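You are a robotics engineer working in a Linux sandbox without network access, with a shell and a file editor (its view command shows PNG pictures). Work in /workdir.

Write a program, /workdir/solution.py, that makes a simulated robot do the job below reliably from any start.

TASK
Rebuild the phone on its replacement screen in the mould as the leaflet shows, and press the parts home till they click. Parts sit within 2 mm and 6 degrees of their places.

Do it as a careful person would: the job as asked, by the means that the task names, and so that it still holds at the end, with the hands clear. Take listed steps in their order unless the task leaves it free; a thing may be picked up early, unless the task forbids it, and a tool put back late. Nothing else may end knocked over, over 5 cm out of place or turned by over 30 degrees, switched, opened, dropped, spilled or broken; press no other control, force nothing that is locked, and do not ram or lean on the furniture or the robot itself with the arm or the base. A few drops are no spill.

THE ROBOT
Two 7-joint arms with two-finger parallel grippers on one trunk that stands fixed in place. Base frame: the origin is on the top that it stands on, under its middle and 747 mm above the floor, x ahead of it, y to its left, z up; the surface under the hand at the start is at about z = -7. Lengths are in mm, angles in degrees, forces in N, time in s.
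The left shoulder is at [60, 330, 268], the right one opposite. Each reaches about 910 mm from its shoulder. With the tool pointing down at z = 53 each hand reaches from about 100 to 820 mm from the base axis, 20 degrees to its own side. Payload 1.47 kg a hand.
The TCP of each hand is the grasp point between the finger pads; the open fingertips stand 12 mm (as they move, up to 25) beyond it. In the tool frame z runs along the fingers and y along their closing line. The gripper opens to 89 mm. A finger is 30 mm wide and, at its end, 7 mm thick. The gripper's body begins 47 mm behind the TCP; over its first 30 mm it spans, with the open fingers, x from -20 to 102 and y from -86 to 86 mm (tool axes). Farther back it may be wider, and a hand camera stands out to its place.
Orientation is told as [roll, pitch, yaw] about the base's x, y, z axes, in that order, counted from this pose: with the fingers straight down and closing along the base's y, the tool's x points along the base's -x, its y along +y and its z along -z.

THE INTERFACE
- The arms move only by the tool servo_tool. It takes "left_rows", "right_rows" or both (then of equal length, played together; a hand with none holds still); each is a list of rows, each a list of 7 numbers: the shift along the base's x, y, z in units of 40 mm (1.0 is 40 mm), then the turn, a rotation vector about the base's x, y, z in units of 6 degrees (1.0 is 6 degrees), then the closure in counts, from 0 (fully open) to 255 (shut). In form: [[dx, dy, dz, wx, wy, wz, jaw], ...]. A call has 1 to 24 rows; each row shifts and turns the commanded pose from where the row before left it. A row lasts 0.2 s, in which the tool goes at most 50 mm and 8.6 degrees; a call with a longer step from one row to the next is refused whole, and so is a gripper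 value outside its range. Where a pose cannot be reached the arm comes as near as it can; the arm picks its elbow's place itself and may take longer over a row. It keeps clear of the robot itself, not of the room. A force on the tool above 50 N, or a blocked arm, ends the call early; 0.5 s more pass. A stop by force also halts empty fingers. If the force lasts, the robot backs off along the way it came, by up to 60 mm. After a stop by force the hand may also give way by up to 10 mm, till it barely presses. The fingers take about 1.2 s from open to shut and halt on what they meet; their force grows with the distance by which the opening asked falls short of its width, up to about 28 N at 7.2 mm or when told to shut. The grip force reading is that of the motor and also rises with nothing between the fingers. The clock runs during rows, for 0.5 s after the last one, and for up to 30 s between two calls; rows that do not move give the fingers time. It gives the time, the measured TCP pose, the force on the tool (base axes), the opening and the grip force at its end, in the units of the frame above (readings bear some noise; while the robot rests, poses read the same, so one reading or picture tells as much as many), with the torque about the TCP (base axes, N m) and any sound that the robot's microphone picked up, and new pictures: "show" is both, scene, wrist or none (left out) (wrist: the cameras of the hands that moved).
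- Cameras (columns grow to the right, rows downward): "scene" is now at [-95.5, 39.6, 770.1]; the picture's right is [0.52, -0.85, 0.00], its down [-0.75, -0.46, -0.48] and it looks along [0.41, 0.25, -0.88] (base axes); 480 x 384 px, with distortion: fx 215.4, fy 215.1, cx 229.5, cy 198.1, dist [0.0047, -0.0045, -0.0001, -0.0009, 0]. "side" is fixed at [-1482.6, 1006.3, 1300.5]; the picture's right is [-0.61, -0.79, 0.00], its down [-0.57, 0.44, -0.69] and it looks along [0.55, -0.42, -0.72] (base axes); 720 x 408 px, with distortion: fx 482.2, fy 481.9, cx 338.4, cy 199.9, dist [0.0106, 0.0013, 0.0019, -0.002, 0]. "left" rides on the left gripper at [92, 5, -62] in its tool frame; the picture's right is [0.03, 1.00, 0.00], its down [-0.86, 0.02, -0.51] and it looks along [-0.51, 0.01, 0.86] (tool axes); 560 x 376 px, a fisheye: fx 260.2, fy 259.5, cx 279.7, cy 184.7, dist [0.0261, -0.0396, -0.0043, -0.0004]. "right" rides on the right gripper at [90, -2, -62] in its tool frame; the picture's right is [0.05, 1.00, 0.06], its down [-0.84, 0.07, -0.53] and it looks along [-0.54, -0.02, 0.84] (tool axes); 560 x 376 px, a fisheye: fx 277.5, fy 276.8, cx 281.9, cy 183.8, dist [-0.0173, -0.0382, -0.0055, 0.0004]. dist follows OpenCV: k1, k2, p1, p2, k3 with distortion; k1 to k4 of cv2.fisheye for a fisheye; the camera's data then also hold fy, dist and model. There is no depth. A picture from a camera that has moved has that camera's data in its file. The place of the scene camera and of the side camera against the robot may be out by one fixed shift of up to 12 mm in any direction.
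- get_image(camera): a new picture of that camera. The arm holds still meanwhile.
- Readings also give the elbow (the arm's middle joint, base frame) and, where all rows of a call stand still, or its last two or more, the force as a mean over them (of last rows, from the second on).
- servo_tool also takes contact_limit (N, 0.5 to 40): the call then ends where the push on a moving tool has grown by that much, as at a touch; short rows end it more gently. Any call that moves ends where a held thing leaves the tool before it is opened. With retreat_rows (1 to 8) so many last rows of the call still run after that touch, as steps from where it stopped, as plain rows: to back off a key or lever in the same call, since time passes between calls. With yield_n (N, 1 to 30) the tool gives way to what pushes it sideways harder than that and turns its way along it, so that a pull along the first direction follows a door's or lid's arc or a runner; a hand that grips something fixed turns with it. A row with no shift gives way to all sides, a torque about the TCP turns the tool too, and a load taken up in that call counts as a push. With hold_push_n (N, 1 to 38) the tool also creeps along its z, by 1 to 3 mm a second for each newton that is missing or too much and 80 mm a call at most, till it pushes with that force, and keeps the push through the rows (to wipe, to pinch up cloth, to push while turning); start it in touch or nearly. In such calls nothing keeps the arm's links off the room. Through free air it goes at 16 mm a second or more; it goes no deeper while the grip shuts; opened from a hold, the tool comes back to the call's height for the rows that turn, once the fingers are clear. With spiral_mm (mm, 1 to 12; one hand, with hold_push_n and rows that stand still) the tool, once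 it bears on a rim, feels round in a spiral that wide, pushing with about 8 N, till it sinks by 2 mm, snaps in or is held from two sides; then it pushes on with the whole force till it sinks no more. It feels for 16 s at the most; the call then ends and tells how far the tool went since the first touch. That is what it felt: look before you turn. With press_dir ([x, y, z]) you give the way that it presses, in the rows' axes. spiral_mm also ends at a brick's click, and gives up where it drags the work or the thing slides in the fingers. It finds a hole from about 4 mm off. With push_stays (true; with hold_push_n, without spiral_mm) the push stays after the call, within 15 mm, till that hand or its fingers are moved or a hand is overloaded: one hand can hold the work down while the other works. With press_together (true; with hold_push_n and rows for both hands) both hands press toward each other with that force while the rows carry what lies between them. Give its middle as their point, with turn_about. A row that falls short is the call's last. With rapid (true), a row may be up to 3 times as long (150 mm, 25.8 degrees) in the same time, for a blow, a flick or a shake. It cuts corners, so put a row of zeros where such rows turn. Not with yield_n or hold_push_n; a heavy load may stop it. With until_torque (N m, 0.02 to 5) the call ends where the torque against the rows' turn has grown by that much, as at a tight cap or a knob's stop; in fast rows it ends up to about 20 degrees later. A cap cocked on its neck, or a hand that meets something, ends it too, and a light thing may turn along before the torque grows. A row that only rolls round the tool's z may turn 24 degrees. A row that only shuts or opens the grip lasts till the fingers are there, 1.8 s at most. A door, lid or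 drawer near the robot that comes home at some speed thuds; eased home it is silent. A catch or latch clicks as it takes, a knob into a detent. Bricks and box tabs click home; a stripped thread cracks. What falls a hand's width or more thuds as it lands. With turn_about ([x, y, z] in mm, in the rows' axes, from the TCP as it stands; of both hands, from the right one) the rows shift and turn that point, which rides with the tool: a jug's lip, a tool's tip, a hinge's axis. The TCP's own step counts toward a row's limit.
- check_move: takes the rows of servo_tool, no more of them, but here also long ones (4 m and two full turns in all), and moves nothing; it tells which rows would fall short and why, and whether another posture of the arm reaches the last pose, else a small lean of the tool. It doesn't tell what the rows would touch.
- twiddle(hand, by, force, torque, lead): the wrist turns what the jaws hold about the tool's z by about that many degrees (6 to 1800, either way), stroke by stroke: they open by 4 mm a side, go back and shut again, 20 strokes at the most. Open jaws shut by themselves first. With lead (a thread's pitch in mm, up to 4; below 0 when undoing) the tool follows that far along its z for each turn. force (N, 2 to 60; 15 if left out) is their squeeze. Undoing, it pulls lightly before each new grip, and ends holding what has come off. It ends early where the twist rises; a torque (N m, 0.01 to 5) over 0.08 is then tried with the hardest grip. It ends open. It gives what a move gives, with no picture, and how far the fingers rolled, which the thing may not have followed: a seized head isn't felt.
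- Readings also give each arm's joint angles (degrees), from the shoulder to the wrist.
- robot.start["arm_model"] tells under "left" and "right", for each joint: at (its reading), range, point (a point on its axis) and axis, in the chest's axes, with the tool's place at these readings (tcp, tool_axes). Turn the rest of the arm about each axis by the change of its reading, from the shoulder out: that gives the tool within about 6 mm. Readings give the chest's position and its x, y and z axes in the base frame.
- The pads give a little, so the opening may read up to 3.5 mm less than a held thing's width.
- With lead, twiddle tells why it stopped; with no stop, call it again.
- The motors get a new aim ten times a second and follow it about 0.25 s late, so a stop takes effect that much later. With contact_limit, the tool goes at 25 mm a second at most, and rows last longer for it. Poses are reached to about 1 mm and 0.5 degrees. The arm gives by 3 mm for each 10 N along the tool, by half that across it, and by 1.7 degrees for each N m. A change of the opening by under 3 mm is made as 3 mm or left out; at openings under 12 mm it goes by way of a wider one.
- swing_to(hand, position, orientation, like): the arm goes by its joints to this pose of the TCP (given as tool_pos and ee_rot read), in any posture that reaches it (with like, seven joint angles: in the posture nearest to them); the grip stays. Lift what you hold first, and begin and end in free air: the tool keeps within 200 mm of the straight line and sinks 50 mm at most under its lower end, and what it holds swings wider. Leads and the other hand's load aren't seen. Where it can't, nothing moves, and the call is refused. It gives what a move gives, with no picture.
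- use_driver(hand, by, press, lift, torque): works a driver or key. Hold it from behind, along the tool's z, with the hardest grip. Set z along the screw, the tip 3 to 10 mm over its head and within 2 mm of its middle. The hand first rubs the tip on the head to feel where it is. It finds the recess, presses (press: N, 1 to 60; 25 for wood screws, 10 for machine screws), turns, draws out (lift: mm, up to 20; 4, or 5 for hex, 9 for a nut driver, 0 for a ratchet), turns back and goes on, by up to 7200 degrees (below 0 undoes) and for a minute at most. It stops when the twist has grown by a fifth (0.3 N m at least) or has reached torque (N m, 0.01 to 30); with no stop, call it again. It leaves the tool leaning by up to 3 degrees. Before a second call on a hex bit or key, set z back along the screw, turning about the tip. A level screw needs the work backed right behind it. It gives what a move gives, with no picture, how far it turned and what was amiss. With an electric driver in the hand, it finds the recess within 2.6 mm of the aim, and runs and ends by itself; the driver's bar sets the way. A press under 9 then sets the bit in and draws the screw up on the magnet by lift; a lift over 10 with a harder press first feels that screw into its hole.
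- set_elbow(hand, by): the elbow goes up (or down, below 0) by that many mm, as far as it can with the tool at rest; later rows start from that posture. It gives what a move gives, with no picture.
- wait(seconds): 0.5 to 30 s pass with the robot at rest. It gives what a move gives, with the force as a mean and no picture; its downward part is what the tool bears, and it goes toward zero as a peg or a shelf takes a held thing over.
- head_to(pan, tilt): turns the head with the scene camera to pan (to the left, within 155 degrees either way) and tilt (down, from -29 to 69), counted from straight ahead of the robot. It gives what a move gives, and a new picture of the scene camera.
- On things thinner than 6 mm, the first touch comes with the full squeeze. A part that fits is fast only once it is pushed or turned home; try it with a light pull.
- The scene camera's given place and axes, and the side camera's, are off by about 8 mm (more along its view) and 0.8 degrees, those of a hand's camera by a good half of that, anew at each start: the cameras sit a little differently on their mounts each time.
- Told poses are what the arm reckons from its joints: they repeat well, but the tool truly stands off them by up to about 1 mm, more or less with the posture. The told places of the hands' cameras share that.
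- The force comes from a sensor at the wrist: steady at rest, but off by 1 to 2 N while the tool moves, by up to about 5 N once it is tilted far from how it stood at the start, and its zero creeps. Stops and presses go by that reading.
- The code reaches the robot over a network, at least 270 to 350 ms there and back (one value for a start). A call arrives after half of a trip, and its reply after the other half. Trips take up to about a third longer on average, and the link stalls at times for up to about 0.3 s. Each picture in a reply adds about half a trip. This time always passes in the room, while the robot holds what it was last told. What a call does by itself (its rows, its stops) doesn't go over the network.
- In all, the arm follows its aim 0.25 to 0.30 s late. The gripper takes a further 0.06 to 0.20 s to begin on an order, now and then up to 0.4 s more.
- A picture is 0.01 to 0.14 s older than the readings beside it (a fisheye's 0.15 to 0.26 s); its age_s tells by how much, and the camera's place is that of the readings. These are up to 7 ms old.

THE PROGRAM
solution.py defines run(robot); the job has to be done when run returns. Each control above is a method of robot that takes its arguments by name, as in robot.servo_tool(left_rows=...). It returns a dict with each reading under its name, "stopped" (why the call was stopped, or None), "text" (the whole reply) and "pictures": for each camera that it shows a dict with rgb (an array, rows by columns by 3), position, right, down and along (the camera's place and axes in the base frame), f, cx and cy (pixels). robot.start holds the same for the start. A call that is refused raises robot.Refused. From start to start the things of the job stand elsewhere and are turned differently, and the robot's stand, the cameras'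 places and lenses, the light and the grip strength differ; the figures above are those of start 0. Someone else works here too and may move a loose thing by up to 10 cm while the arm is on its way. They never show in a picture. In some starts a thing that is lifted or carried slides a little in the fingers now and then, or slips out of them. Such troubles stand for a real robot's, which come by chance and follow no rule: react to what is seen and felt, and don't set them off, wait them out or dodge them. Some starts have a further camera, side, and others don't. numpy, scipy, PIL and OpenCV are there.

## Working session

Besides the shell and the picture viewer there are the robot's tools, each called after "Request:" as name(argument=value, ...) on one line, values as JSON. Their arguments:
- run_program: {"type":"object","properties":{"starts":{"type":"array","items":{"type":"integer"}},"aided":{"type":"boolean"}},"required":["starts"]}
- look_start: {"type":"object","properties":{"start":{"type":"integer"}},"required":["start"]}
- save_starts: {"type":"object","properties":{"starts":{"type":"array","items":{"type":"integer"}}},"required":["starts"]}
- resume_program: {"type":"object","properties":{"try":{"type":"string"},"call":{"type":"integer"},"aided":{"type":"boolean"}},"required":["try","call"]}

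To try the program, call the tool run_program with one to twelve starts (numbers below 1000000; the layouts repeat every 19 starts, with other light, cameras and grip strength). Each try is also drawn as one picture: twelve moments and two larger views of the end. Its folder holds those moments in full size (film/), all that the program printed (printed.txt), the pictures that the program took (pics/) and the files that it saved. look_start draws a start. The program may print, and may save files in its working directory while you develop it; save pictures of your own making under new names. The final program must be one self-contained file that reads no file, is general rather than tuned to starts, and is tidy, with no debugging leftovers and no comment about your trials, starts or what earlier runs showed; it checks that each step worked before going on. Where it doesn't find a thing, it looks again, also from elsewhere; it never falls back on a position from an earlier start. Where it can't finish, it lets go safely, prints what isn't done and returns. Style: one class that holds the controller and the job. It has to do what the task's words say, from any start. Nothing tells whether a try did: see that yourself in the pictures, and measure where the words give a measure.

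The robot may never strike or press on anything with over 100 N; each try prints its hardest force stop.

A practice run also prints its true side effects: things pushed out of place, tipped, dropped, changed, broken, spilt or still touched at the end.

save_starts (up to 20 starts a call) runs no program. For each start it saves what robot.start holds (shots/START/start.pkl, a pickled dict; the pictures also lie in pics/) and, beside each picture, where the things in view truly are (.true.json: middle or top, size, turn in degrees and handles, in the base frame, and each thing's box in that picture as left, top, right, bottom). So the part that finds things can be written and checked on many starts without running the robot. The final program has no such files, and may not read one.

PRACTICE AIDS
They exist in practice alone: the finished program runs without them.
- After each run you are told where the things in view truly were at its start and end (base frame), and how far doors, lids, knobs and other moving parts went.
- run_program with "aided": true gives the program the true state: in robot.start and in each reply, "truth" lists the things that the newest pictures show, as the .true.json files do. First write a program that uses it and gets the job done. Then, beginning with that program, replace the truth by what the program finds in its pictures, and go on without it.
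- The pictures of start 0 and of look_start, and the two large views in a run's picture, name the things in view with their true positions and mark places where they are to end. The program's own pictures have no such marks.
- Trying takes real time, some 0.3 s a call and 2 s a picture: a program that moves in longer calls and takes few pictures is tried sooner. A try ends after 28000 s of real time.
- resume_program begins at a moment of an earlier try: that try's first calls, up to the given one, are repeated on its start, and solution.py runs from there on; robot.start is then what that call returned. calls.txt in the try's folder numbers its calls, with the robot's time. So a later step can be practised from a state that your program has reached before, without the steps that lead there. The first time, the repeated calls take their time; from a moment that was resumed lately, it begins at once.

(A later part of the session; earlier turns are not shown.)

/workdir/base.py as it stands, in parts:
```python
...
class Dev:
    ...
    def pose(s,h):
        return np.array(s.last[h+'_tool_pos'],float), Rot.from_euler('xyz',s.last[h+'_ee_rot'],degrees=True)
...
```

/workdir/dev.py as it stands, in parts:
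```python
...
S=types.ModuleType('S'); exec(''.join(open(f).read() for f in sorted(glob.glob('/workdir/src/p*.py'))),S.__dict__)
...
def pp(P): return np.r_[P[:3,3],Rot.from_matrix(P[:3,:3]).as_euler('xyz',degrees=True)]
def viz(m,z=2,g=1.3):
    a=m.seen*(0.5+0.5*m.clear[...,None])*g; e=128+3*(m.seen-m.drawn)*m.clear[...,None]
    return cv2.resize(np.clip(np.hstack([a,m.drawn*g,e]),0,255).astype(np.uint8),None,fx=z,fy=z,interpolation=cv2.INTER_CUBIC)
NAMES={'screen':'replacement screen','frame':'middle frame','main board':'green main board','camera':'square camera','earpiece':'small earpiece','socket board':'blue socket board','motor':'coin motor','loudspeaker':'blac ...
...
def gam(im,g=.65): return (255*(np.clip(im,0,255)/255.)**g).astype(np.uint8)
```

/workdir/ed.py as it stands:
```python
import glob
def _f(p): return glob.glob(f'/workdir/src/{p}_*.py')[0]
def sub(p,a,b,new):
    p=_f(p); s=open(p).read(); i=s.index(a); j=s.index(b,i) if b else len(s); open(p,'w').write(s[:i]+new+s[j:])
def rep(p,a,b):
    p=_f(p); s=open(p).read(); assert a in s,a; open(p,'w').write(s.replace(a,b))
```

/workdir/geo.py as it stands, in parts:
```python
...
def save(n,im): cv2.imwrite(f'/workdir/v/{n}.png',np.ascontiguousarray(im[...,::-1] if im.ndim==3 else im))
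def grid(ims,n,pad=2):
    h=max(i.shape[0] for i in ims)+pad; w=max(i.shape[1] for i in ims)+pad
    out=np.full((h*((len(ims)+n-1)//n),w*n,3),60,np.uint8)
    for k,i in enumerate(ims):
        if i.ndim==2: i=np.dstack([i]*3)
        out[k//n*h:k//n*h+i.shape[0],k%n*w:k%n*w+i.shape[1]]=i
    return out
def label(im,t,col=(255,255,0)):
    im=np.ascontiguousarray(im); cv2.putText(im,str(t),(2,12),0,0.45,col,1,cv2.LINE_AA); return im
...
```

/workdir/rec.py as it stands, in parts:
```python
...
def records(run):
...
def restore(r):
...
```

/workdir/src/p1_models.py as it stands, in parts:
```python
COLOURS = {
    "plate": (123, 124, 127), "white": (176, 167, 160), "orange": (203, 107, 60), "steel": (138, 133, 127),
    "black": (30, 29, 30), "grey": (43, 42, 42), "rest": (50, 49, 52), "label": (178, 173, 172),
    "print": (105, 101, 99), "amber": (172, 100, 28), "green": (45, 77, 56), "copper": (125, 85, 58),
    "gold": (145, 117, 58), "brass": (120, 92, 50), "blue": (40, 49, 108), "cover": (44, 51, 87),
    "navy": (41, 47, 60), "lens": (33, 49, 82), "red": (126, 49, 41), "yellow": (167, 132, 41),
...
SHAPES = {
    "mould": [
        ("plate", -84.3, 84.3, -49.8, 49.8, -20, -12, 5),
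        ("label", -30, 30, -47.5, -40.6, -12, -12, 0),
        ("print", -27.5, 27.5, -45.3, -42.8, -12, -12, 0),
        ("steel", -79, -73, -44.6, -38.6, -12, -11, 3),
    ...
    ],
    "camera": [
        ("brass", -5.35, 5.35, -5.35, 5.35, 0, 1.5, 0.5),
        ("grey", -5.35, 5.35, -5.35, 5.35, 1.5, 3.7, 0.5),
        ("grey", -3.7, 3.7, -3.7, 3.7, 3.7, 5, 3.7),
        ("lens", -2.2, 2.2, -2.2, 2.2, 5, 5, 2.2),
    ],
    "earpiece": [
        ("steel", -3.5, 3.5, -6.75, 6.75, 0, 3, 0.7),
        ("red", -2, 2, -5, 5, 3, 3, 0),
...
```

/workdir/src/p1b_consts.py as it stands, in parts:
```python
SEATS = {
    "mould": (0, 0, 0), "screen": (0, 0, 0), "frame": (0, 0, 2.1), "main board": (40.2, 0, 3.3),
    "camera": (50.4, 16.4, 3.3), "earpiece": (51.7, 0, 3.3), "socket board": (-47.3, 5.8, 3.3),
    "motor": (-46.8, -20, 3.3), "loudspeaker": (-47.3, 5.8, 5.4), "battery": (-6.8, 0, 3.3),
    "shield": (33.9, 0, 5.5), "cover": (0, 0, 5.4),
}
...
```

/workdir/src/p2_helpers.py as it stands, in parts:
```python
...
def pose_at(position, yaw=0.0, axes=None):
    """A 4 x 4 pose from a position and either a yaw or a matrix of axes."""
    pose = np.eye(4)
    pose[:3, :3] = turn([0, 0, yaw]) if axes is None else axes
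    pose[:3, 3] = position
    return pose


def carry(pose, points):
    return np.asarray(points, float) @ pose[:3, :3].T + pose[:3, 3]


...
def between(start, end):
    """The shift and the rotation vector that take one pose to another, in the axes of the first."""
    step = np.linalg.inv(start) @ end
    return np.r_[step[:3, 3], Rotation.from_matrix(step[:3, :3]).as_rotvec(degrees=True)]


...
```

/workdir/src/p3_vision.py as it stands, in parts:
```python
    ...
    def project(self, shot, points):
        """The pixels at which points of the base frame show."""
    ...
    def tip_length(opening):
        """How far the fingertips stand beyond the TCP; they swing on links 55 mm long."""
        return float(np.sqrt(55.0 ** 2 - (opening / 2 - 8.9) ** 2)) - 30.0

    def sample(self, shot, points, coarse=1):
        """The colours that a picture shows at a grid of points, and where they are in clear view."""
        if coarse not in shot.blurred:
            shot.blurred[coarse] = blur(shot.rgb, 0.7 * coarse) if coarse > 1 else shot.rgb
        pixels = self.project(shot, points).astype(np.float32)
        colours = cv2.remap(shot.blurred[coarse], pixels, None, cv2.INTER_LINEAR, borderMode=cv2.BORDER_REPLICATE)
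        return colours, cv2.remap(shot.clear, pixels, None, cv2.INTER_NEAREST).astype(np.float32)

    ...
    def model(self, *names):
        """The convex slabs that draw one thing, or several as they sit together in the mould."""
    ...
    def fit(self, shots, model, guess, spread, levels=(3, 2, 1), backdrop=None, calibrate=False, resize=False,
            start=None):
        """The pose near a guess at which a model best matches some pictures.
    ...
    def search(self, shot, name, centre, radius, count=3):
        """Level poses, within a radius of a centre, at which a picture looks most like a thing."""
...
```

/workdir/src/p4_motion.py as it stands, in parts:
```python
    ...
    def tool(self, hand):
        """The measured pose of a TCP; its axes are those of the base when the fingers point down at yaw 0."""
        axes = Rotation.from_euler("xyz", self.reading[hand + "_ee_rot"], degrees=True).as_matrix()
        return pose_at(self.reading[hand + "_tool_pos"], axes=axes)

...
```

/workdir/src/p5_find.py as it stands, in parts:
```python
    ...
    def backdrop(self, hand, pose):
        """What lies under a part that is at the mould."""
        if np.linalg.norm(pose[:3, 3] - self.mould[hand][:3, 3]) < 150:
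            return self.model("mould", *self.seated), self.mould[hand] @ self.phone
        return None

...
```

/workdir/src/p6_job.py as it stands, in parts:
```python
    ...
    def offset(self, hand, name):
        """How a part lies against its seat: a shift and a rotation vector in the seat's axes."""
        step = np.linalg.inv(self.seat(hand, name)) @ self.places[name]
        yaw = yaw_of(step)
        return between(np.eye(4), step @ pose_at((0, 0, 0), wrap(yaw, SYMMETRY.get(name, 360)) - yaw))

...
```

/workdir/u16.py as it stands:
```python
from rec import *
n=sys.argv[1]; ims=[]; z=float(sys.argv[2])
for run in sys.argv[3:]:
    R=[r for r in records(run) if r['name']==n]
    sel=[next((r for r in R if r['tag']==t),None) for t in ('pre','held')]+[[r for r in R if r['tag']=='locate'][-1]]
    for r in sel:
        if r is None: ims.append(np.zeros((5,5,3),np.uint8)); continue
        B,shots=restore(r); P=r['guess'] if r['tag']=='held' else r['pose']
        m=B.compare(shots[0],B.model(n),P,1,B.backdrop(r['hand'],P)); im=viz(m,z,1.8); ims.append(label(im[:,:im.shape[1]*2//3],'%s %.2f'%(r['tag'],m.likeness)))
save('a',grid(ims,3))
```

```bash
cd /workdir && cat > rv.py <<'E'
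# rv.py RUN  -> list records ; rv.py RUN half zoom ncol idx[:shot]... -> crops round the estimated pose
from rec import *
R=records(sys.argv[1])
if len(sys.argv)<4:
    for i,r in enumerate(R):
        if len(sys.argv)==3 and r['name']!=sys.argv[2]: continue
        t=[t for t in r['truth'] or [] if t['name']==NAMES.get(r['name'])]
        print(i,r['tag'],r['name'],r['hand'][0],pp(r['pose']).round(1) if 'pose' in r else '',round(r.get('likeness',0),2),(t[0]['centre'],t[0]['foot_top_z'][0],t[0]['yaw'],t[0]['tilt']) if t else '')
    sys.exit()
half,z,nc=int(sys.argv[2]),float(sys.argv[3]),int(sys.argv[4]); ims=[]
for a in sys.argv[5:]:
    i,k=(list(map(int,a.split(':')))+[0])[:2]; r=R[i]; B,shots=restore(r); s=shots[k]; P=r['pose']
    c=B.project(s,P[:3,3]).round().astype(int); im=np.pad(gam(s.rgb),((half,half),(half,half),(0,0)))[c[1]:c[1]+2*half,c[0]:c[0]+2*half]
    im=cv2.resize(im,None,fx=z,fy=z,interpolation=cv2.INTER_CUBIC).copy()
    if os.environ.get('O'):
        sl=B.model(r['name']).slabs[0].corners; q=(B.project(s,S.carry(P,sl[:len(sl)//2]*B.scale))-c+half+.5)*z
        cv2.polylines(im,[q.round().astype(np.int32)],True,(255,0,0),1)
    ims.append(label(im,f"{a} {r['tag']}"))
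save('a',grid(ims,nc))
E
python3 rv.py 036_start2 shield; python3 rv.py 036_start2 "socket board"; python3 rv.py 036_start3 shield
```

```text
79 locate shield l [285.  187.8  11.8  -0.   -0.   33.5] 0.9 ([285.0, 188.0, 12.0], 11.0, 33.0, 0)
80 pre shield l [285.  187.8  11.8  -0.   -0.   33.4] 0.88 ([285.0, 188.0, 12.0], 11.0, 33.0, 0)
81 locate shield l [ 279.1 -150.6   21.3   -4.8  -13.6  -88.1] 0.45 ([273.0, -49.0, -3.0], -4.0, -89.0, 0)
98 locate shield r [139.5 108.9  -2.5   1.6 -13.5 -46.4] 0.68 ([273.0, -49.0, -3.0], -4.0, -89.0, 0)
99 locate shield r [138.8 110.4  -1.7   0.   -0.  -44.7] 0.6 ([273.0, -49.0, -3.0], -4.0, -89.0, 0)
100 pre shield r [138.9 110.2  -1.7   0.   -0.  -44.8] 0.56 ([273.0, -49.0, -3.0], -4.0, -89.0, 0)
101 locate shield l [138.9 111.1  -2.5   1.2 -18.3 -45.8] 0.65 ([273.0, -49.0, -3.0], -4.0, -89.0, 0)
102 pre shield l [138.6 111.4  -2.6   1.1 -18.3 -45.6] 0.63 ([273.0, -49.0, -3.0], -4.0, -89.0, 0)
103 locate shield r [152.   30.3  -2.   -0.4 -25.3  45.3] 0.77 ([273.0, -49.0, -3.0], -4.0, -89.0, 0)
104 locate shield r [151.8  27.4  -4.6  -0.6 -16.5  45.3] 0.63 ([273.0, -49.0, -3.0], -4.0, -89.0, 0)
105 pre shield r [151.7  27.2  -4.7  -0.5 -16.5  45.1] 0.62 ([273.0, -49.0, -3.0], -4.0, -89.0, 0)
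106 locate shield r [151.6  26.7  -1.8  -0.   -0.   44.7] 0.59 ([273.0, -49.0, -3.0], -4.0, -89.0, 0)
107 pre shield r [151.9  26.9  -1.8  -0.   -0.   44.7] 0.6 ([273.0, -49.0, -3.0], -4.0, -89.0, 0)
108 locate shield r [152.1  26.1  -2.3  -0.   -0.   45. ] 0.59 ([273.0, -49.0, -3.0], -4.0, -89.0, 0)
109 pre shield r [152.2  26.2  -2.3  -0.   -0.   44.9] 0.59 ([273.0, -49.0, -3.0], -4.0, -89.0, 0)
51 locate socket board r [280.   59.4  11.2   0.   -0.   19.4] 0.89 ([280.0, 60.0, 12.0], 11.0, 19.0, 0)
52 pre socket board r [280.1  59.6  11.2   0.    0.   19.4] 0.9 ([280.0, 60.0, 12.0], 11.0, 19.0, 0)
53 locate socket board r [280.7  59.5  10.9  -0.    0.   20.3] 0.86 ([280.0, 60.0, 12.0], 11.0, 20.0, 0)
54 pre socket board r [280.4  59.5  10.9  -0.    0.   20.5] 0.91 ([280.0, 60.0, 12.0], 11.0, 20.0, 0)
55 locate socket board l [283.4  61.2  11.4  -0.    0.   19. ] 0.9 ([283.0, 61.0, 12.0], 11.0, 19.0, 1)
56 pre socket board l [283.4  60.7  11.4  -0.    0.   19.1] 0.92 ([283.0, 61.0, 12.0], 11.0, 19.0, 1)
57 locate socket board l [274.2  58.   11.2   0.   -0.   20.5] 0.87 ([274.0, 58.0, 12.0], 11.0, 21.0, 0)
58 pre socket board l [273.7  58.   11.2   0.   -0.   20.6] 0.76 ([274.0, 58.0, 12.0], 11.0, 21.0, 0)
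59 held socket board l [282.5 -96.2  31.4   0.3   0.1 -88.3] 0.77 ([282.0, -97.0, 33.0], 31.0, -89.0, 3)
60 locate socket board l [282.7 -96.4  21.6  -0.    0.  -85.8] 0.84 ([282.0, -96.0, 23.0], 22.0, -86.0, 0)
61 locate socket board l [282.1 -96.6  21.7  -0.    0.  -88.2] 0.84 ([281.0, -96.0, 23.0], 22.0, -88.0, 0)
62 locate socket board l [282.4 -97.1  20.5   0.    0.  -88.3] 0.87 ([282.0, -97.0, 22.0], 21.0, -88.0, 0)
55 locate shield l [ 470.   268.7   11.3    0.     0.  -160.9] 0.86 ([470.0, 268.0, 13.0], 12.0, -161.0, 0)
56 pre shield l [ 470.1  269.    11.3   -0.     0.  -160.9] 0.89 ([470.0, 268.0, 13.0], 12.0, -161.0, 0)
57 held shield l [ 272.   149.7   30.9   -1.1   -0.2 -130.4] 0.78 ([272.0, 149.0, 32.0], 31.0, -131.0, 0)
58 locate shield l [177.4  68.2  -3.3   0.   -0.  136.2] 0.8 ([273.0, 149.0, 28.0], 27.0, -130.0, 0)
59 locate shield r [203.8  70.8  -0.5  -0.   -0.   47. ] 0.72 ([273.0, 149.0, 28.0], 27.0, -130.0, 0)
60 locate shield r [ 203.7   70.6   -0.2    0.     0.  -133.1] 0.72 ([273.0, 149.0, 28.0], 27.0, -130.0, 0)
61 pre shield r [ 203.5   70.8   -0.2    0.     0.  -133.1] 0.62 ([273.0, 149.0, 28.0], 27.0, -130.0, 0)
62 locate shield r [ 203.7   70.8   -0.6   -0.    -0.  -133.3] 0.72 ([273.0, 149.0, 28.0], 27.0, -130.0, 0)
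63 pre shield r [ 203.5   71.    -0.6   -0.    -0.  -133.3] 0.76 ([273.0, 149.0, 28.0], 27.0, -130.0, 0)
64 locate shield r [ 252.    25.4    1.3   -0.    -0.  -133.5] 0.75 ([273.0, 149.0, 28.0], 27.0, -130.0, 0)
65 locate shield r [ 251.6   26.2    2.9  -11.2  -23.2 -127.6] 0.75 ([273.0, 149.0, 28.0], 27.0, -130.0, 0)
66 pre shield r [ 251.6   26.2    2.9  -11.1  -23.3 -127.8] 0.65 ([273.0, 149.0, 28.0], 27.0, -130.0, 0)
67 locate shield r [222.4  54.6  -0.3   3.4 -24.7  45.2] 0.62 ([273.0, 149.0, 28.0], 27.0, -130.0, 0)
68 locate shield r [ 203.9   70.7   -0.1   -0.     0.  -133. ] 0.58 ([273.0, 149.0, 28.0], 27.0, -130.0, 0)
69 pre shield r [ 203.9   70.8   -0.1   -0.    -0.  -133. ] 0.63 ([273.0, 149.0, 28.0], 27.0, -130.0, 0)
```

```bash
cd /workdir && O=1 python3 rv.py 036_start2 110 1.6 3 81:0 81:1 103:0 52 54 56
```

```text
(no output)
```

View /workdir/v/a.png

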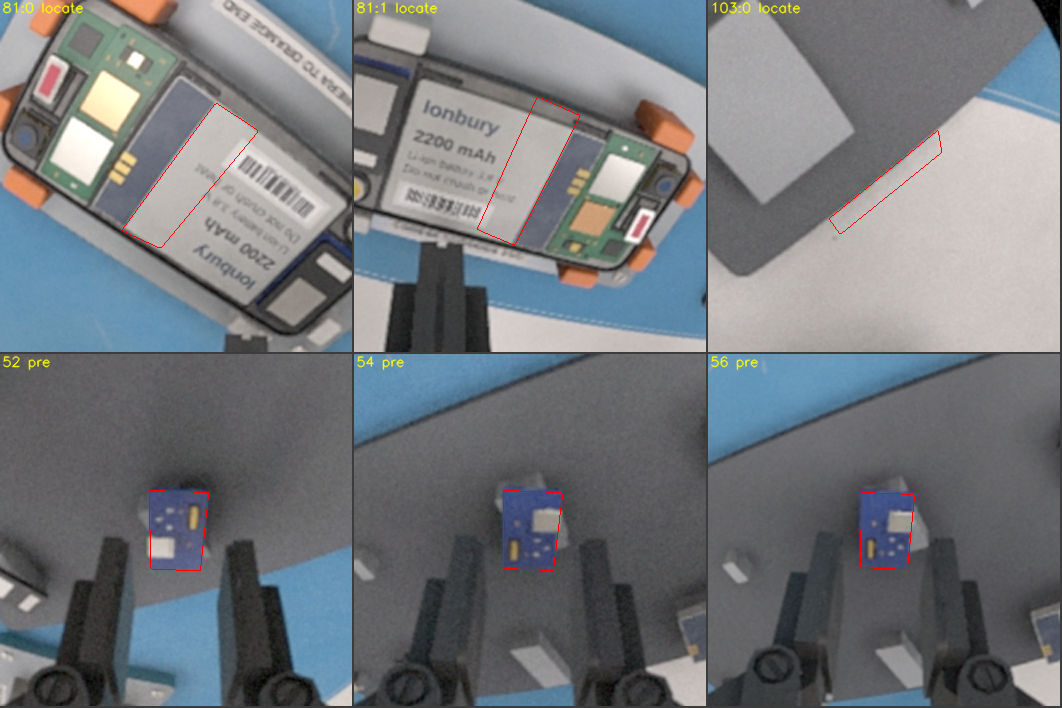

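```bash
cd /workdir && grep -n "def ortho" -A12 geo.py && cat > u17.py <<'E'
from rec import *
R=records('036_start2'); T={}
for r in R[:30]:
    for t in r['truth'] or []: T.setdefault(t['name'],t)
for n,t in T.items(): print(n,t['centre'],t['size'] if 'size' in t else '',t['yaw'],t['foot_top_z'])
for i,r in enumerate(R):
    if r['tag']=='survey' and i>80 and i<98: print(i,r['hand'],r['centre'].round(),end='; ')
E
python3 u17.py
```

```text
22:def ortho(c,o,yaw,w,h,res):
23-    a=np.radians(yaw); return plane(c,o,[np.cos(a),np.sin(a),0],[-np.sin(a),np.cos(a),0],w,h,res)
24-def load(f):
25-    if f.endswith('.pkl'): return pickle.load(open(f,'rb'))
26-    c=json.load(open(f[:-4]+'.json')); c['rgb']=cv2.imread(f)[...,::-1].copy()
27-    for k in ('position','right','down','along','dist'): c[k]=np.array(c[k])
28-    return c
29-def save(n,im): cv2.imwrite(f'/workdir/v/{n}.png',np.ascontiguousarray(im[...,::-1] if im.ndim==3 else im))
30-def grid(ims,n,pad=2):
31-    h=max(i.shape[0] for i in ims)+pad; w=max(i.shape[1] for i in ims)+pad
32-    out=np.full((h*((len(ims)+n-1)//n),w*n,3),60,np.uint8)
33-    for k,i in enumerate(ims):
34-        if i.ndim==2: i=np.dstack([i]*3)
replacement screen [301.0, -339.0, 12.0] [120.0, 57.0, 2.0] -173.0 [10.0, 13.0]
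middle frame [308.0, -434.0, 12.0] [120.0, 57.0, 3.0] -173.0 [10.0, 14.0]
green main board [247.0, 149.0, 12.0] [31.0, 51.0, 2.0] 36.0 [11.0, 14.0]
blue socket board [280.0, 60.0, 12.0] [17.0, 35.0, 2.0] 19.0 [11.0, 13.0]
black loudspeaker [229.0, 6.0, 13.0] [17.0, 33.0, 3.0] 71.0 [11.0, 14.0]
flat battery [170.0, 77.0, 14.0] [58.0, 46.0, 4.0] 47.0 [11.0, 16.0]
steel shield [284.0, 188.0, 12.0] [18.0, 50.0, 2.0] 33.0 [11.0, 13.0]
blue rear cover [317.0, -525.0, 9.0] [120.0, 57.0, 4.0] -176.0 [7.0, 11.0]
component rest [271.0, 113.0, 4.0] [281.0, 174.0, 15.0] 45.0 [-4.0, 11.0]
shell rest [307.0, -429.0, 3.0] [283.0, 149.0, 15.0] 95.0 [-4.0, 10.0]
leaflet [599.0, -155.0, 123.0] [401.0, 184.0, 253.0] -90.0 [-4.0, 249.0]
small earpiece [330.0, 107.0, 13.0] [7.0, 14.0, 3.0] 45.0 [11.0, 14.0]
square camera [380.0, 153.0, 14.0] [11.0, 11.0, 5.0] -117.0 [11.0, 16.0]
coin motor [325.0, 224.0, 13.0] [10.0, 10.0, 3.0] 41.0 [11.0, 15.0]
battery carton [583.0, 223.0, 90.0] [144.0, 99.0, 38.0] -98.0 [71.0, 108.0]
82 right [280. -81.  11.]; 83 right [ 280. -162.   10.]; 84 left [174. 303.  10.]; 85 left [330. 307.  11.]; 86 left [183. 155.  11.]; 87 left [333. 157.  11.]; 88 left [185.   5.  11.]; 89 left [335.   7.  11.]; 90 right [ 187. -145.   11.]; 91 right [ 336. -143.   10.]; 92 right [ 190. -297.   10.]; 93 right [ 340. -293.   10.]; 94 right [ 193. -447.   10.]; 95 right [ 343. -443.   10.]; 96 right [ 197. -597.   10.]; 97 right [ 347. -593.   10.]; 
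```

```bash
cd /workdir && cat > u17.py <<'E'
from rec import *
R=records('036_start2'); T={}
for r in R[:30]:
    for t in r['truth'] or []: T.setdefault(t['name'],t)
ims=[]
for i in (86,87):
    B,shots=restore(R[i]); s=shots[0]; res=3.2; W,H=300,190
    F=S.pose_at([271,113,11],45)
    gx,gy=np.meshgrid((np.arange(W*res)/res-W/2),-(np.arange(H*res)/res-H/2))
    im=gam(B.sample(s,S.carry(F,np.dstack([gx,gy,0*gx])))[0]*1.5).copy()
    for n,tn in NAMES.items():
        t=T[tn]; a,b=np.array(t['size'][:2])/2; q=S.carry(np.linalg.inv(F)@S.pose_at(t['centre'],t['yaw']),[(a,b,0),(-a,b,0),(-a,-b,0),(a,-b,0)])
        cv2.polylines(im,[np.int32(np.c_[(q[:,0]+W/2)*res,(H/2-q[:,1])*res])],True,(255,0,0),1)
    ims.append(im)
save('a',ims[1])
E
python3 u17.py
```

```text
(no output)
```

View /workdir/v/a.png

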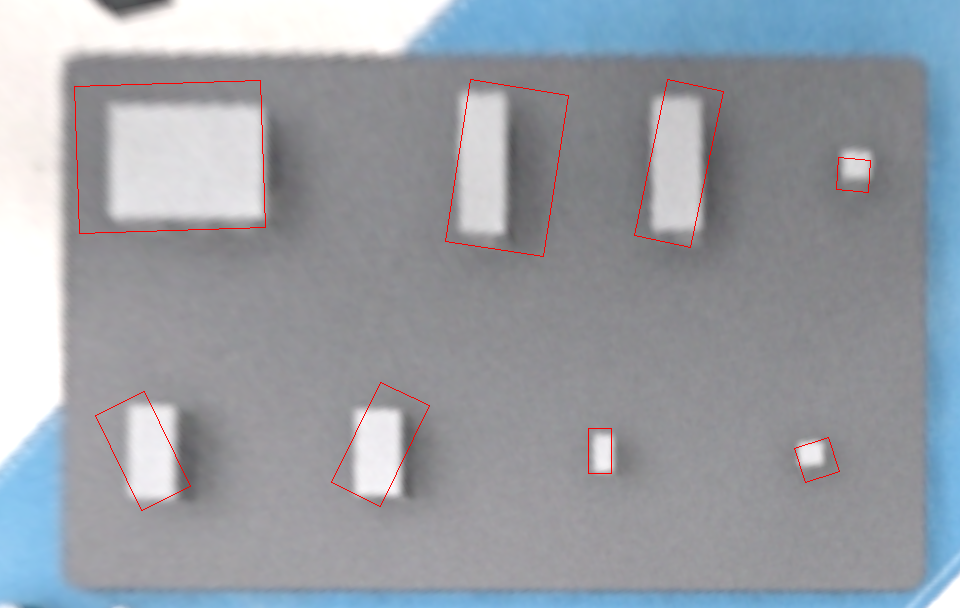

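```bash
cd /workdir
cat > tz.py <<'E'
import re,glob,sys,numpy as np
for d in sorted(glob.glob(f'/workdir/runs/{sys.argv[1]}*')):
    s=open(d+'/log.txt').read(); o=[]
    print(d[-8:],[ (l.split()[1][0],l.split()[-2]) for l in re.findall(r'cal .*\]\s+\S+ \S+',s)])
    for blk in s.split('\n== ')[1:]:
        n=blk.split('\n')[0].rsplit(' ',1)[0]
        m=re.search(r'locate [a-z ]+ (left|right)[^\n]*\n  offset[^\n]*\n(?:[^\n]*\|[^\n]*\n)*  touch (\S+)\s+(?:\|[^\n]*\n\s*)*pressed \[(.*?)\] \[(.*?)\] '+('(?:False)' if n in('screen','earpiece','motor') else 'True')+r'(?:.|\n)*?offset \[(.*?)\]',blk)
        if m: o.append('%s%s %.1f/%.1f/%.1f'%(n[:4],m[1][0].upper(),float(m[2]),float(m[4].split()[2]),float(m[5].split()[2])))
    print('   ',' '.join(o))
E
python3 tz.py 036; cat > u18.py <<'E'
from rec import *
for s in (0,2,3,9,13,18):
    R=records(f'036_start{s}'); T={}
    for r in R:
        for t in r['truth'] or []: T[t['name']]=t
    print(s,[round(r['scale'],4) for r in R[:2]],[r['hand'] for r in R[:2]],[(n[:6],t['size']) for n,t in T.items() if 'mould' in n or 'screen' in n or 'rest' in n])
E
python3 u18.py
```

```text
6_start0 [('r', '0.9906'), ('l', '0.9913')]
    screL -0.1/-0.3/0.2 framL -0.6/-2.5/0.2 mainL 1.8/0.5/0.1 cameL 1.7/-0.2/1.1 earpL 0.5/0.2/0.3 sockL 1.5/-0.1/-0.1 motoL 0.2/-0.1/-0.2 loudL 1.7/-0.1/-0.4 battL 1.7/0.2/0.4 shieL 1.8/0.5/0.5 coveL 2.0/0.1/0.4
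_start13 [('r', '1.0154'), ('l', '1.0224')]
    screL -0.7/-1.4/-0.1 framL -1.5/-4.1/-0.2 mainR 2.4/1.0/0.7 cameR 2.4/1.0/2.5 earpR 1.0/0.8/1.0 battL 0.5/-1.0/0.2 shieR 3.1/1.4/1.0
_start18 [('r', '1.0119'), ('l', '1.0112')]
    screR 0.1/-0.2/-0.1 framR -0.8/-2.4/0.0 mainL 2.1/0.4/-0.0 earpL 0.5/0.1/-0.2 sockL 2.2/0.4/-0.1 motoL 0.6/0.3/-0.0 loudL 2.2/0.6/0.2 battR 1.8/0.6/-0.1 shieL 2.2/0.9/0.8 coveR 1.6/0.1/-0.3
6_start2 [('l', '0.9987'), ('r', '0.9931')]
    screR 0.5/0.2/0.1 framR -0.1/-1.7/0.5 mainR 2.1/0.8/0.3 sockL 1.3/-0.6/-0.7 motoL -0.2/-0.6/-0.9 loudL 1.3/-0.3/-0.1 battL 1.4/0.2/0.1
6_start3 [('r', '1.0265'), ('l', '1.0275')]
    screR 0.4/0.2/-0.2 framR -0.4/-2.0/-0.4 mainL 1.7/0.0/-0.3 cameL 1.3/-0.1/0.7 earpL 0.1/-0.2/0.2 sockL 1.5/0.1/-0.0 motoL 0.2/-0.1/-0.6 loudL 1.8/0.1/-0.2 battL 1.7/0.8/0.1 coveR 2.1/0.5/-0.1
6_start9 [('l', '0.9806'), ('r', '0.9772')]
    screR 0.6/0.4/-0.0 framR -0.1/-1.8/0.0 mainR 2.2/0.7/-0.7 cameR 2.2/0.5/0.6 earpR 0.8/0.6/-0.3 sockL 1.5/0.4/0.1 motoR 0.7/0.4/-0.5 loudR 2.4/0.8/-0.0 battR 2.2/0.8/-0.4 shieR 2.3/0.9/0.7 coveL 1.6/-0.1/-0.3
0 [np.float64(0.9906), np.float64(0.9913)] ['right', 'left'] [('replac', [119.0, 57.0, 2.0]), ('shell ', [267.0, 146.0, 16.0]), ('compon', [248.0, 161.0, 16.0])]
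2 [np.float64(0.9987), np.float64(0.9931)] ['left', 'right'] [('replac', [120.0, 57.0, 2.0]), ('compon', [281.0, 174.0, 15.0]), ('shell ', [283.0, 149.0, 15.0])]
3 [np.float64(1.0265), np.float64(1.0275)] ['right', 'left'] [('replac', [123.0, 59.0, 2.0]), ('compon', [248.0, 170.0, 15.0]), ('shell ', [287.0, 149.0, 14.0])]
9 [np.float64(0.9806), np.float64(0.9772)] ['left', 'right'] [('replac', [118.0, 56.0, 2.0]), ('shell ', [275.0, 139.0, 14.0]), ('compon', [244.0, 171.0, 14.0])]
13 [np.float64(1.0154), np.float64(1.0224)] ['right', 'left'] [('replac', [122.0, 58.0, 2.0]), ('compon', [245.0, 159.0, 16.0]), ('shell ', [298.0, 131.0, 14.0])]
18 [np.float64(1.0119), np.float64(1.0112)] ['right', 'left'] [('replac', [121.0, 58.0, 2.0]), ('shell ', [300.0, 152.0, 15.0]), ('compon', [262.0, 177.0, 16.0])]
```

```bash
cd /workdir && cat > u19.py <<'E'
from rec import *
ims=[]
for run,name in (('036_start2','battery'),('036_start0','battery'),('036_start3','battery')):
    R=records(run); r=[r for r in R if r['name']==name and r['tag']=='pre'][0]; B,(s,)=restore(r); tl=B.tip_length(s.opening); h=s.opening/2
    for sg in (1,-1):
        c=B.project(s,S.carry(s.tool,(0,sg*h,-tl+5))).round().astype(int); half=42; z=4
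        im=cv2.resize(gam(s.rgb*1.5,.5)[c[1]-half:c[1]+half,c[0]-half:c[0]+half],None,fx=z,fy=z,interpolation=cv2.INTER_CUBIC).copy()
        for w,col in ((11,(0,255,0)),(15,(255,0,0))):
            for x in (-w,w):
                q=(B.project(s,S.carry(s.tool,[(x,sg*h,-tl),(x,sg*(h+7),-tl)]))-c+half+.5)*z
                for p in q: cv2.circle(im,tuple(p.round().astype(int).tolist()),2,col,-1)
        ims.append(im)
save('a',grid(ims,3))
E
python3 u19.py
```

```text
(no output)
```

View /workdir/v/a.png

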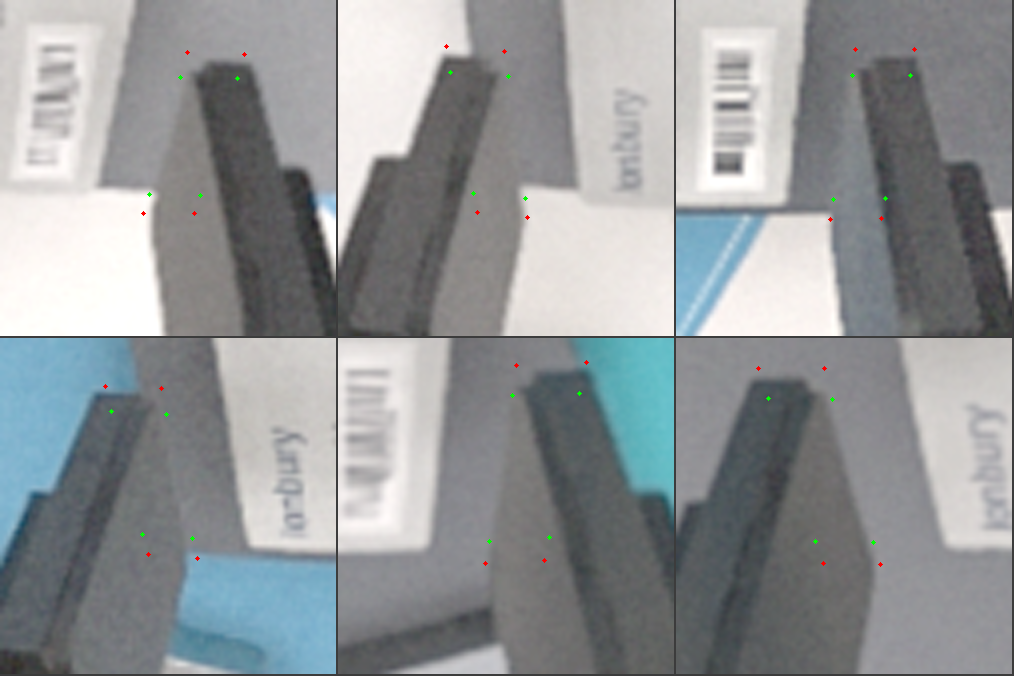

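```bash
cd /workdir && cat > u20.py <<'E'
from rec import *
out={}
for s in (0,2,3,9,13,18):
    R=records(f'036_start{s}')
    for i,r in enumerate(R[:-1]):
        if r['tag']!='held': continue
        n=r['name']; tool=r['shots'][0]['tool']; x=tool[:3,0]; q=R[i+1]
        d=(r['pose'][:3,3]-r['guess'][:3,3])@x
        seat=q['mould']@q['phone']@S.pose_at(np.array(S.SEATS[n])*q['scale']); o=(q['pose'][:3,3]-seat[:3,3])@x
        used=r['likeness']>(0.4 if np.abs(S.between(r['guess'],r['pose'])[:3]).max()>.9 else .55)
        out.setdefault(n,[]).append('%d#%d:%.1f/%.1f(%.1f)'%(s,i,d,o+d*used,r['likeness']))
for n in out: print(n[:6],' '.join(out[n]).replace('0.','.'))
E
python3 u20.py
```

```text
screen 0#8:-.3/-.1(.8) 2#8:-.1/.3(.8) 3#8:-.3/-.1(.8) 9#8:-.4/-.3(.8) 13#8:.8/.4(.7) 18#8:.0/-.1(.8)
frame 0#13:-.5/-.5(.8) 2#13:.2/.3(.8) 3#13:.2/-.1(.8) 9#13:-.2/-.0(.8) 13#13:.3/.5(.8) 18#13:-.2/-.5(.8)
main b 0#18:-.2/-.1(.8) 2#18:-.2/-.5(.8) 3#18:.7/.5(.7) 9#18:.7/.8(.7) 13#20:.3/-.0(.7) 18#21:.5/1.2(.7)
camera 0#23:-.4/-.3(.1) 2#37:.6/-.4(.4) 3#25:.8/-.3(.0) 9#23:-.9/.1(.1) 13#25:-1.7/-.3(-.2)
earpie 0#29:.3/.1(.6) 2#44:-.9/2.1(.5) 3#30:.1/.1(.6) 9#28:.2/.3(.6) 13#37:-1.1/.4(.7) 18#44:.2/.3(.6)
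socket 0#34:1.9/1.8(.7) 2#59:.6/.9(.8) 3#35:.4/-.2(.7) 9#33:.0/-.8(.7) 13#46:-.5/-1.1(.7) 18#51:-.9/-1.0(.8)
motor 0#39:.1/.2(.5) 2#65:2.1/-.3(.7) 3#40:1.1/.9(.6) 9#38:1.8/1.9(.6) 13#59:.4/-.8(.6) 18#56:1.6/1.4(.7)
loudsp 0#44:.7/.5(.7) 2#71:.1/-.2(.8) 3#47:1.9/1.7(.7) 9#43:.7/.2(.7) 13#69:-.0/-.0(.8) 18#62:.8/.5(.8)
batter 0#49:.3/.3(.6) 2#76:-.5/-.4(.6) 3#52:.1/.2(.6) 9#48:-.9/-.6(.6) 13#80:.8/.3(.6) 18#67:.3/.3(.6)
shield 0#54:-.2/-.3(.8) 3#57:.6/19.9(.8) 9#53:.1/.3(.8) 13#88:1.4/1.9(.8) 18#75:-.0/.8(.6)
cover 0#59:-2.3/-.4(.4) 2#117:-.4/-.4(.6) 3#72:.9/1.2(.4) 9#58:.7/-.5(.7) 13#112:-.7/-1.3(.7) 18#80:.3/.1(.6)
```

```bash
cd /workdir && cat > rw.py <<'E'
# rw.py half zoom ncol RUN#idx[:shot]... crops with outline of fitted (red) and guess (green)
from rec import *
half,z,nc=int(sys.argv[1]),float(sys.argv[2]),int(sys.argv[3]); ims=[]; C={}
for a in sys.argv[4:]:
    run,b=a.split('#'); R=C.setdefault(run,None) or records(run); C[run]=R
    i,k=(list(map(int,b.split(':')))+[0])[:2]; r=R[i]; B,shots=restore(r); s=shots[k]; P=r['pose'] if not os.environ.get('G') else r['guess']
    c=B.project(s,P[:3,3]).round().astype(int); im=np.pad(gam(s.rgb),((half,half),(half,half),(0,0)))[c[1]:c[1]+2*half,c[0]:c[0]+2*half]
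    im=cv2.resize(im,None,fx=z,fy=z,interpolation=cv2.INTER_CUBIC).copy()
    for Q,col in ((r['pose'],(255,0,0)),(r['guess'],(0,255,0)))[:int(os.environ.get('O',0))]:
        sl=[x for x in B.model(r['name']).slabs if x.capped][0].corners; q=(B.project(s,S.carry(Q,sl[:len(sl)//2]*B.scale))-c+half+.5)*z
        cv2.polylines(im,[q.round().astype(np.int32)],True,col,1)
    t=[t for t in r['truth'] or [] if t['name']==NAMES.get(r['name'])]
    if os.environ.get('T'): print(a,pp(r['pose']).round(1),pp(r['guess']).round(1),(t[0]['centre'],t[0]['foot_top_z'][0],t[0]['yaw'],t[0]['tilt']) if t else '')
    ims.append(label(im,f"{a[9:]} {r['tag']}"))
save('a',grid(ims,nc))
E
T=1 O=2 python3 rw.py 40 4 3 036_start2#44 036_start13#37 036_start2#65 036_start2#45 036_start13#38 036_start2#66
```

```text
036_start2#44 [ 279.1 -196.3   29.     0.     0.1  -88.2] [ 278.2 -196.2   29.1    0.     0.1  -88.2] ([278.0, -195.0, 31.0], 29.0, -89.0, 0)
036_start13#37 [182.1 180.3  23.9  -0.1  -0.2 -93. ] [183.2 180.3  23.9  -0.1  -0.2 -93. ] ([183.0, 180.0, 25.0], 23.0, -93.0, 0)
036_start2#65 [254.  -98.3  29.8  -0.1   0.2 -89.2] [256.1 -98.2  29.7  -0.1   0.2 -89.2] ([256.0, -98.0, 33.0], 32.0, 102.0, 0)
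036_start2#45 [ 275.2 -196.    21.9   -0.    -0.   -87.8] [ 276.9 -196.    21.6    0.     0.   -88.5] ([275.0, -195.0, 23.0], 21.0, -89.0, 9)
036_start13#38 [185.1 179.9  17.1   5.4  11.4 -94. ] [184.2 179.1  16.    0.    0.  -93.2] ([185.0, 179.0, 19.0], 16.0, -95.0, 8)
036_start2#66 [259.1 -98.   21.6  12.3  -2.8 -77.4] [257.2 -97.7  22.4   0.    0.  -89.2] ([258.0, -98.0, 24.0], 21.0, 102.0, 16)
```

View /workdir/v/a.png

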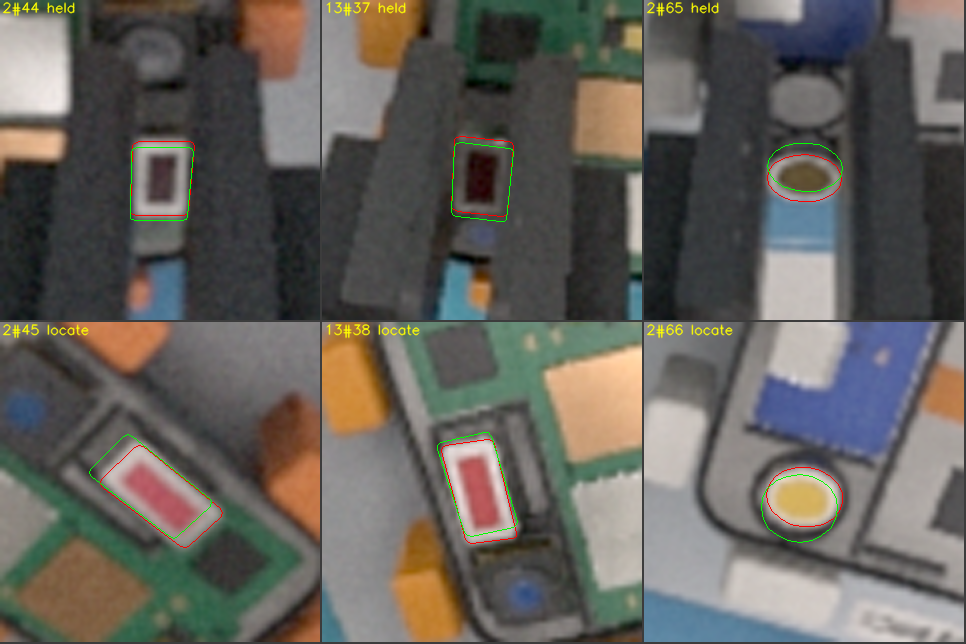

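```bash
cd /workdir && cat > u21.py <<'E'
from rec import *
D=[]
for s in (0,2,3,9,13,18):
    R=[r for r in records(f'036_start{s}') if r['name']=='camera']
    loc=R[0]; pre=next(r for r in R if r['tag']=='pre')
    if loc['hand']!=pre['hand']: loc=R[R.index(pre)-1]
    B,a=restore(loc); B,b=restore(pre); D.append([loc,a+b,loc['pose']])
def shape(p):
    b0,b1,top,rr,rl,h=p
    return [("black",-h,h,-h,h,0,b0,0.3),("brass",-h,h,-h,h,b0,b1,0.3),("black",-h,h,-h,h,b1,top,0.3),("grey",-rr,rr,-rr,rr,top,5,rr),("lens",-rl,rl,-rl,rl,5,5,rl)]
def use(d):
    r=d[0]; B.mount[r['hand']]=r['mount'].copy(); B.scale=r['scale']
def cost(p,keep=False):
    S.SHAPES['camera']=shape(p); B.models.clear(); c=0; L=[]
    for d in D:
        use(d); m=B.fit(d[1],B.model('camera'),d[2],(1,1,1,.01,.01,8),(1,)); c+=sum(x.cost for x in m.matches); L.append(m)
        if keep: d[2]=m.pose
    return c,L
p=np.array([0.6,2.2,3.6,3.9,2.2,5.25]); best,_=cost(p,True); best,_=cost(p,True); print(best)
for st in (0.5,0.5,0.25):
    for k in range(6):
        for sg in (1,-1):
            q=p.copy(); q[k]+=sg*st*(0.4 if k>2 else 1)
            if not 0<q[0]<q[1]<q[2]<5: continue
            c,_=cost(q)
            if c<best: best,p=c,q; break
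    best,L=cost(p,True); print(p,best)
ims=[]
for m in L:
    for x in (m.matches[0],m.matches[2]):
        im=viz(x,4,2.2); ims.append(label(im[:,:im.shape[1]*2//3],'%.2f'%x.likeness))
save('a',grid(ims,4)[:,:1500])
acc={}
for m in L:
    for x in m.matches:
        for k,c,w in zip(*x.fitted):
            if w>3: acc.setdefault(k,[]).append(c)
for k in sorted(acc): print(k,np.median(acc[k],0),len(acc[k]))
E
time python3 u21.py
```

```text
9245.404296875
[0.1  1.7  3.6  4.1  2.2  5.05] 7831.640625
[0.1  1.7  3.6  4.3  2.2  5.05] 7820.09228515625
[0.1  1.45 3.35 4.2  2.2  4.95] 7596.73095703125
0 [35.29 33.91 32.3 ] 18
1 [40.23 36.51 26.61] 18
3 [40.3  33.72 17.81] 18
4 [37.63 37.27 39.77] 18
5 [25.28 25.29 25.49] 18
6 [32.64 44.6  70.97] 18
real	0m4.897s
user	0m5.039s
sys	0m0.049s
```

View /workdir/v/a.png

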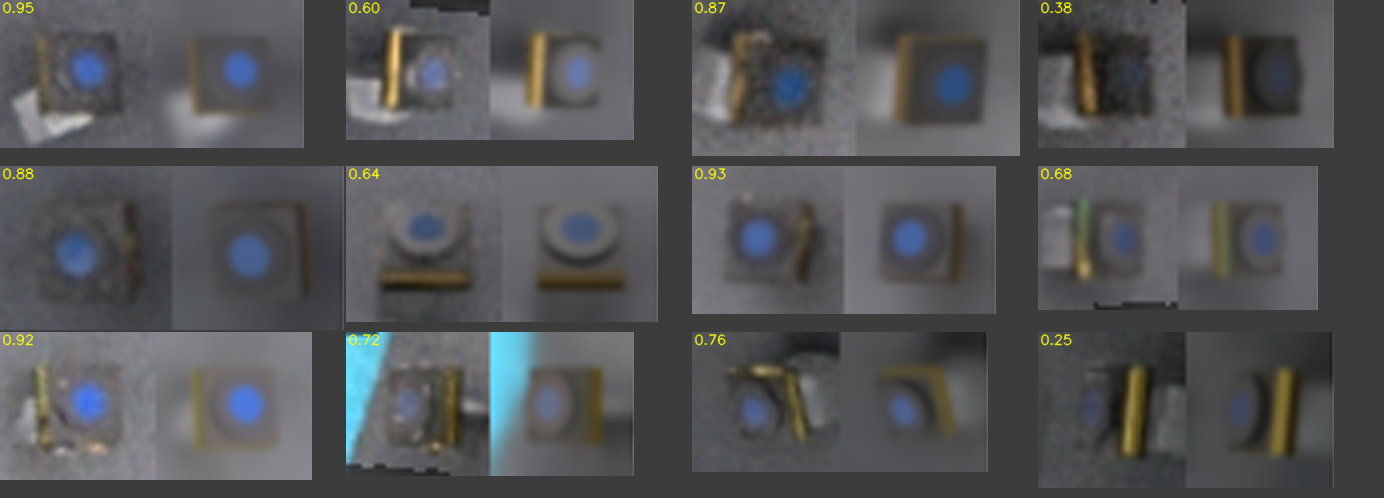

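```bash
cd /workdir && cat > u21.py <<'E'
from rec import *
D=[]
for s in (0,2,3,9,13,18):
    A=records(f'036_start{s}'); R=[r for r in A if r['name']=='camera']
    loc=R[0]; pre=next(r for r in R if r['tag']=='pre')
    if loc['hand']!=pre['hand']: loc=R[R.index(pre)-1]
    B,a=restore(loc); B,b=restore(pre); zs=[r['pose'][2,3] for r in A if r['tag']=='locate' and r['hand']==loc['hand'] and r['name'] in('main board','earpiece','socket board','loudspeaker','battery') and abs(r['pose'][2,3]-r['mould'][2,3]+6.5)<2.5]
    D.append([loc,a+b,loc['pose'],None,np.mean(zs)])
    h=[i for i,r in enumerate(R) if r['tag']=='held']
    if h and len(R)>h[0]+2:
        r=R[h[0]+2]; B,a=restore(r); D.append([r,a,B.seat(r['hand'],'camera'),B.backdrop(r['hand'],r['pose']),B.seat(r['hand'],'camera')[2,3]])
def shape(p):
    b0,b1,top,rr,rl,h,e,g,l,k=p
    S.COLOURS['brass']=tuple(np.array((120,96,45))*g/5); S.COLOURS['lens']=tuple(np.array((36,40,45))+np.array((-3,9,37))*l/5); S.COLOURS['coal']=(7*k,)*3
    return [("coal",-h,h,-h,h,0,b0,0.3),("brass",-h-e,h+e,-h-e,h+e,b0,b1,0.3),("coal",-h,h,-h,h,b1,top,0.3),("grey",-rr,rr,-rr,rr,top,5,rr),("lens",-rl,rl,-rl,rl,5,5,rl)]
def use(d):
    r=d[0]; B.mount[r['hand']]=r['mount'].copy(); B.scale=r['scale']
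def cost(p,keep=False):
    S.SHAPES['camera']=shape(p); B.models.pop(('camera',),None); c=0; L=[]
    for d in D:
        use(d); m=B.fit(d[1],B.model('camera'),d[2],(1,1,1,.01,.01,8),(1,),d[3]); c-=sum(x.likeness for x in m.matches); L.append(m)
        if keep: d[2]=m.pose
    return c,L
p=np.array([0.8,2.4,3.6,4.0,2.2,5.15,0.15,5,4,5]); best,_=cost(p,True); best,_=cost(p,True); print(best)
for st in (0.5,0.5,0.5,0.25,0.25):
    for k in range(len(p)):
        for sg in (1,-1):
            q=p.copy(); q[k]+=sg*st*(0.4 if 2<k<7 else 1)
            if not 0<q[0]<q[1]<q[2]<5 or q[6]<0: continue
            c,_=cost(q)
            if c<best: best,p=c,q; break
    best,L=cost(p,True); print(p,best)
for d,m in zip(D,L): print(d[0]['dir'][-7:],'seat' if d[3] else '',[round(x.likeness,2) for x in m.matches],'dz',round(m.pose[2,3]-d[4],2))
E
time python3 u21.py
```

```text
-21.231103628873825
[1.3  2.9  3.6  4.2  2.2  4.95 0.15 4.5  4.5  5.5 ] -22.446559727191925
[1.3  2.4  3.1  4.   2.2  4.95 0.15 4.5  5.   6.  ] -22.470547139644623
[0.8  2.9  3.1  4.   2.2  4.95 0.15 4.   5.   6.5 ] -22.708756923675537
[0.8  2.9  3.1  4.   2.2  4.95 0.05 4.25 4.75 6.75] -22.882255971431732
[0.8  2.9  3.1  4.1  2.2  4.95 0.05 4.5  4.75 7.  ] -22.88679015636444
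_start0  [0.94, 0.93, 0.83] dz 0.34
_start0 seat [0.92, 0.85] dz 0.51
_start2  [0.91, 0.92, 0.72] dz 0.54
_start3  [0.88, 0.89, 0.9] dz 0.57
_start3 seat [0.86, 0.9] dz -0.11
_start9  [0.93, 0.89, 0.81] dz 0.23
_start9 seat [0.89, 0.94] dz 0.52
start13  [0.94, 0.96, 0.77] dz 0.84
start13 seat [0.9, 0.77] dz 1.4
start18  [0.92, 0.93, 0.8] dz 0.82
real	0m26.347s
user	0m26.349s
sys	0m0.096s
```

```bash
cd /workdir && python3 - <<'E'
from ed import *
sub('p1','    "camera": [\n        ("brass"','    "earpiece": [\n','''    "camera": [
        ("rest", -5.1, 5.1, -5.1, 5.1, 0, 1.1, 0.3),
        ("brass", -5.15, 5.15, -5.15, 5.15, 1.1, 3.2, 0.3),
        ("rest", -5.1, 5.1, -5.1, 5.1, 3.2, 3.4, 0.3),
        ("grey", -4.1, 4.1, -4.1, 4.1, 3.4, 5.2, 4.1),
        ("lens", -2.2, 2.2, -2.2, 2.2, 5.2, 5.2, 2.2),
    ],
''')
rep('p1','"brass": (120, 92, 50)','"brass": (108, 86, 40)')
E
python3 u16.py cover 0.8 036_start2 036_start9 036_start13 036_start0
```

```text
(no output)
```

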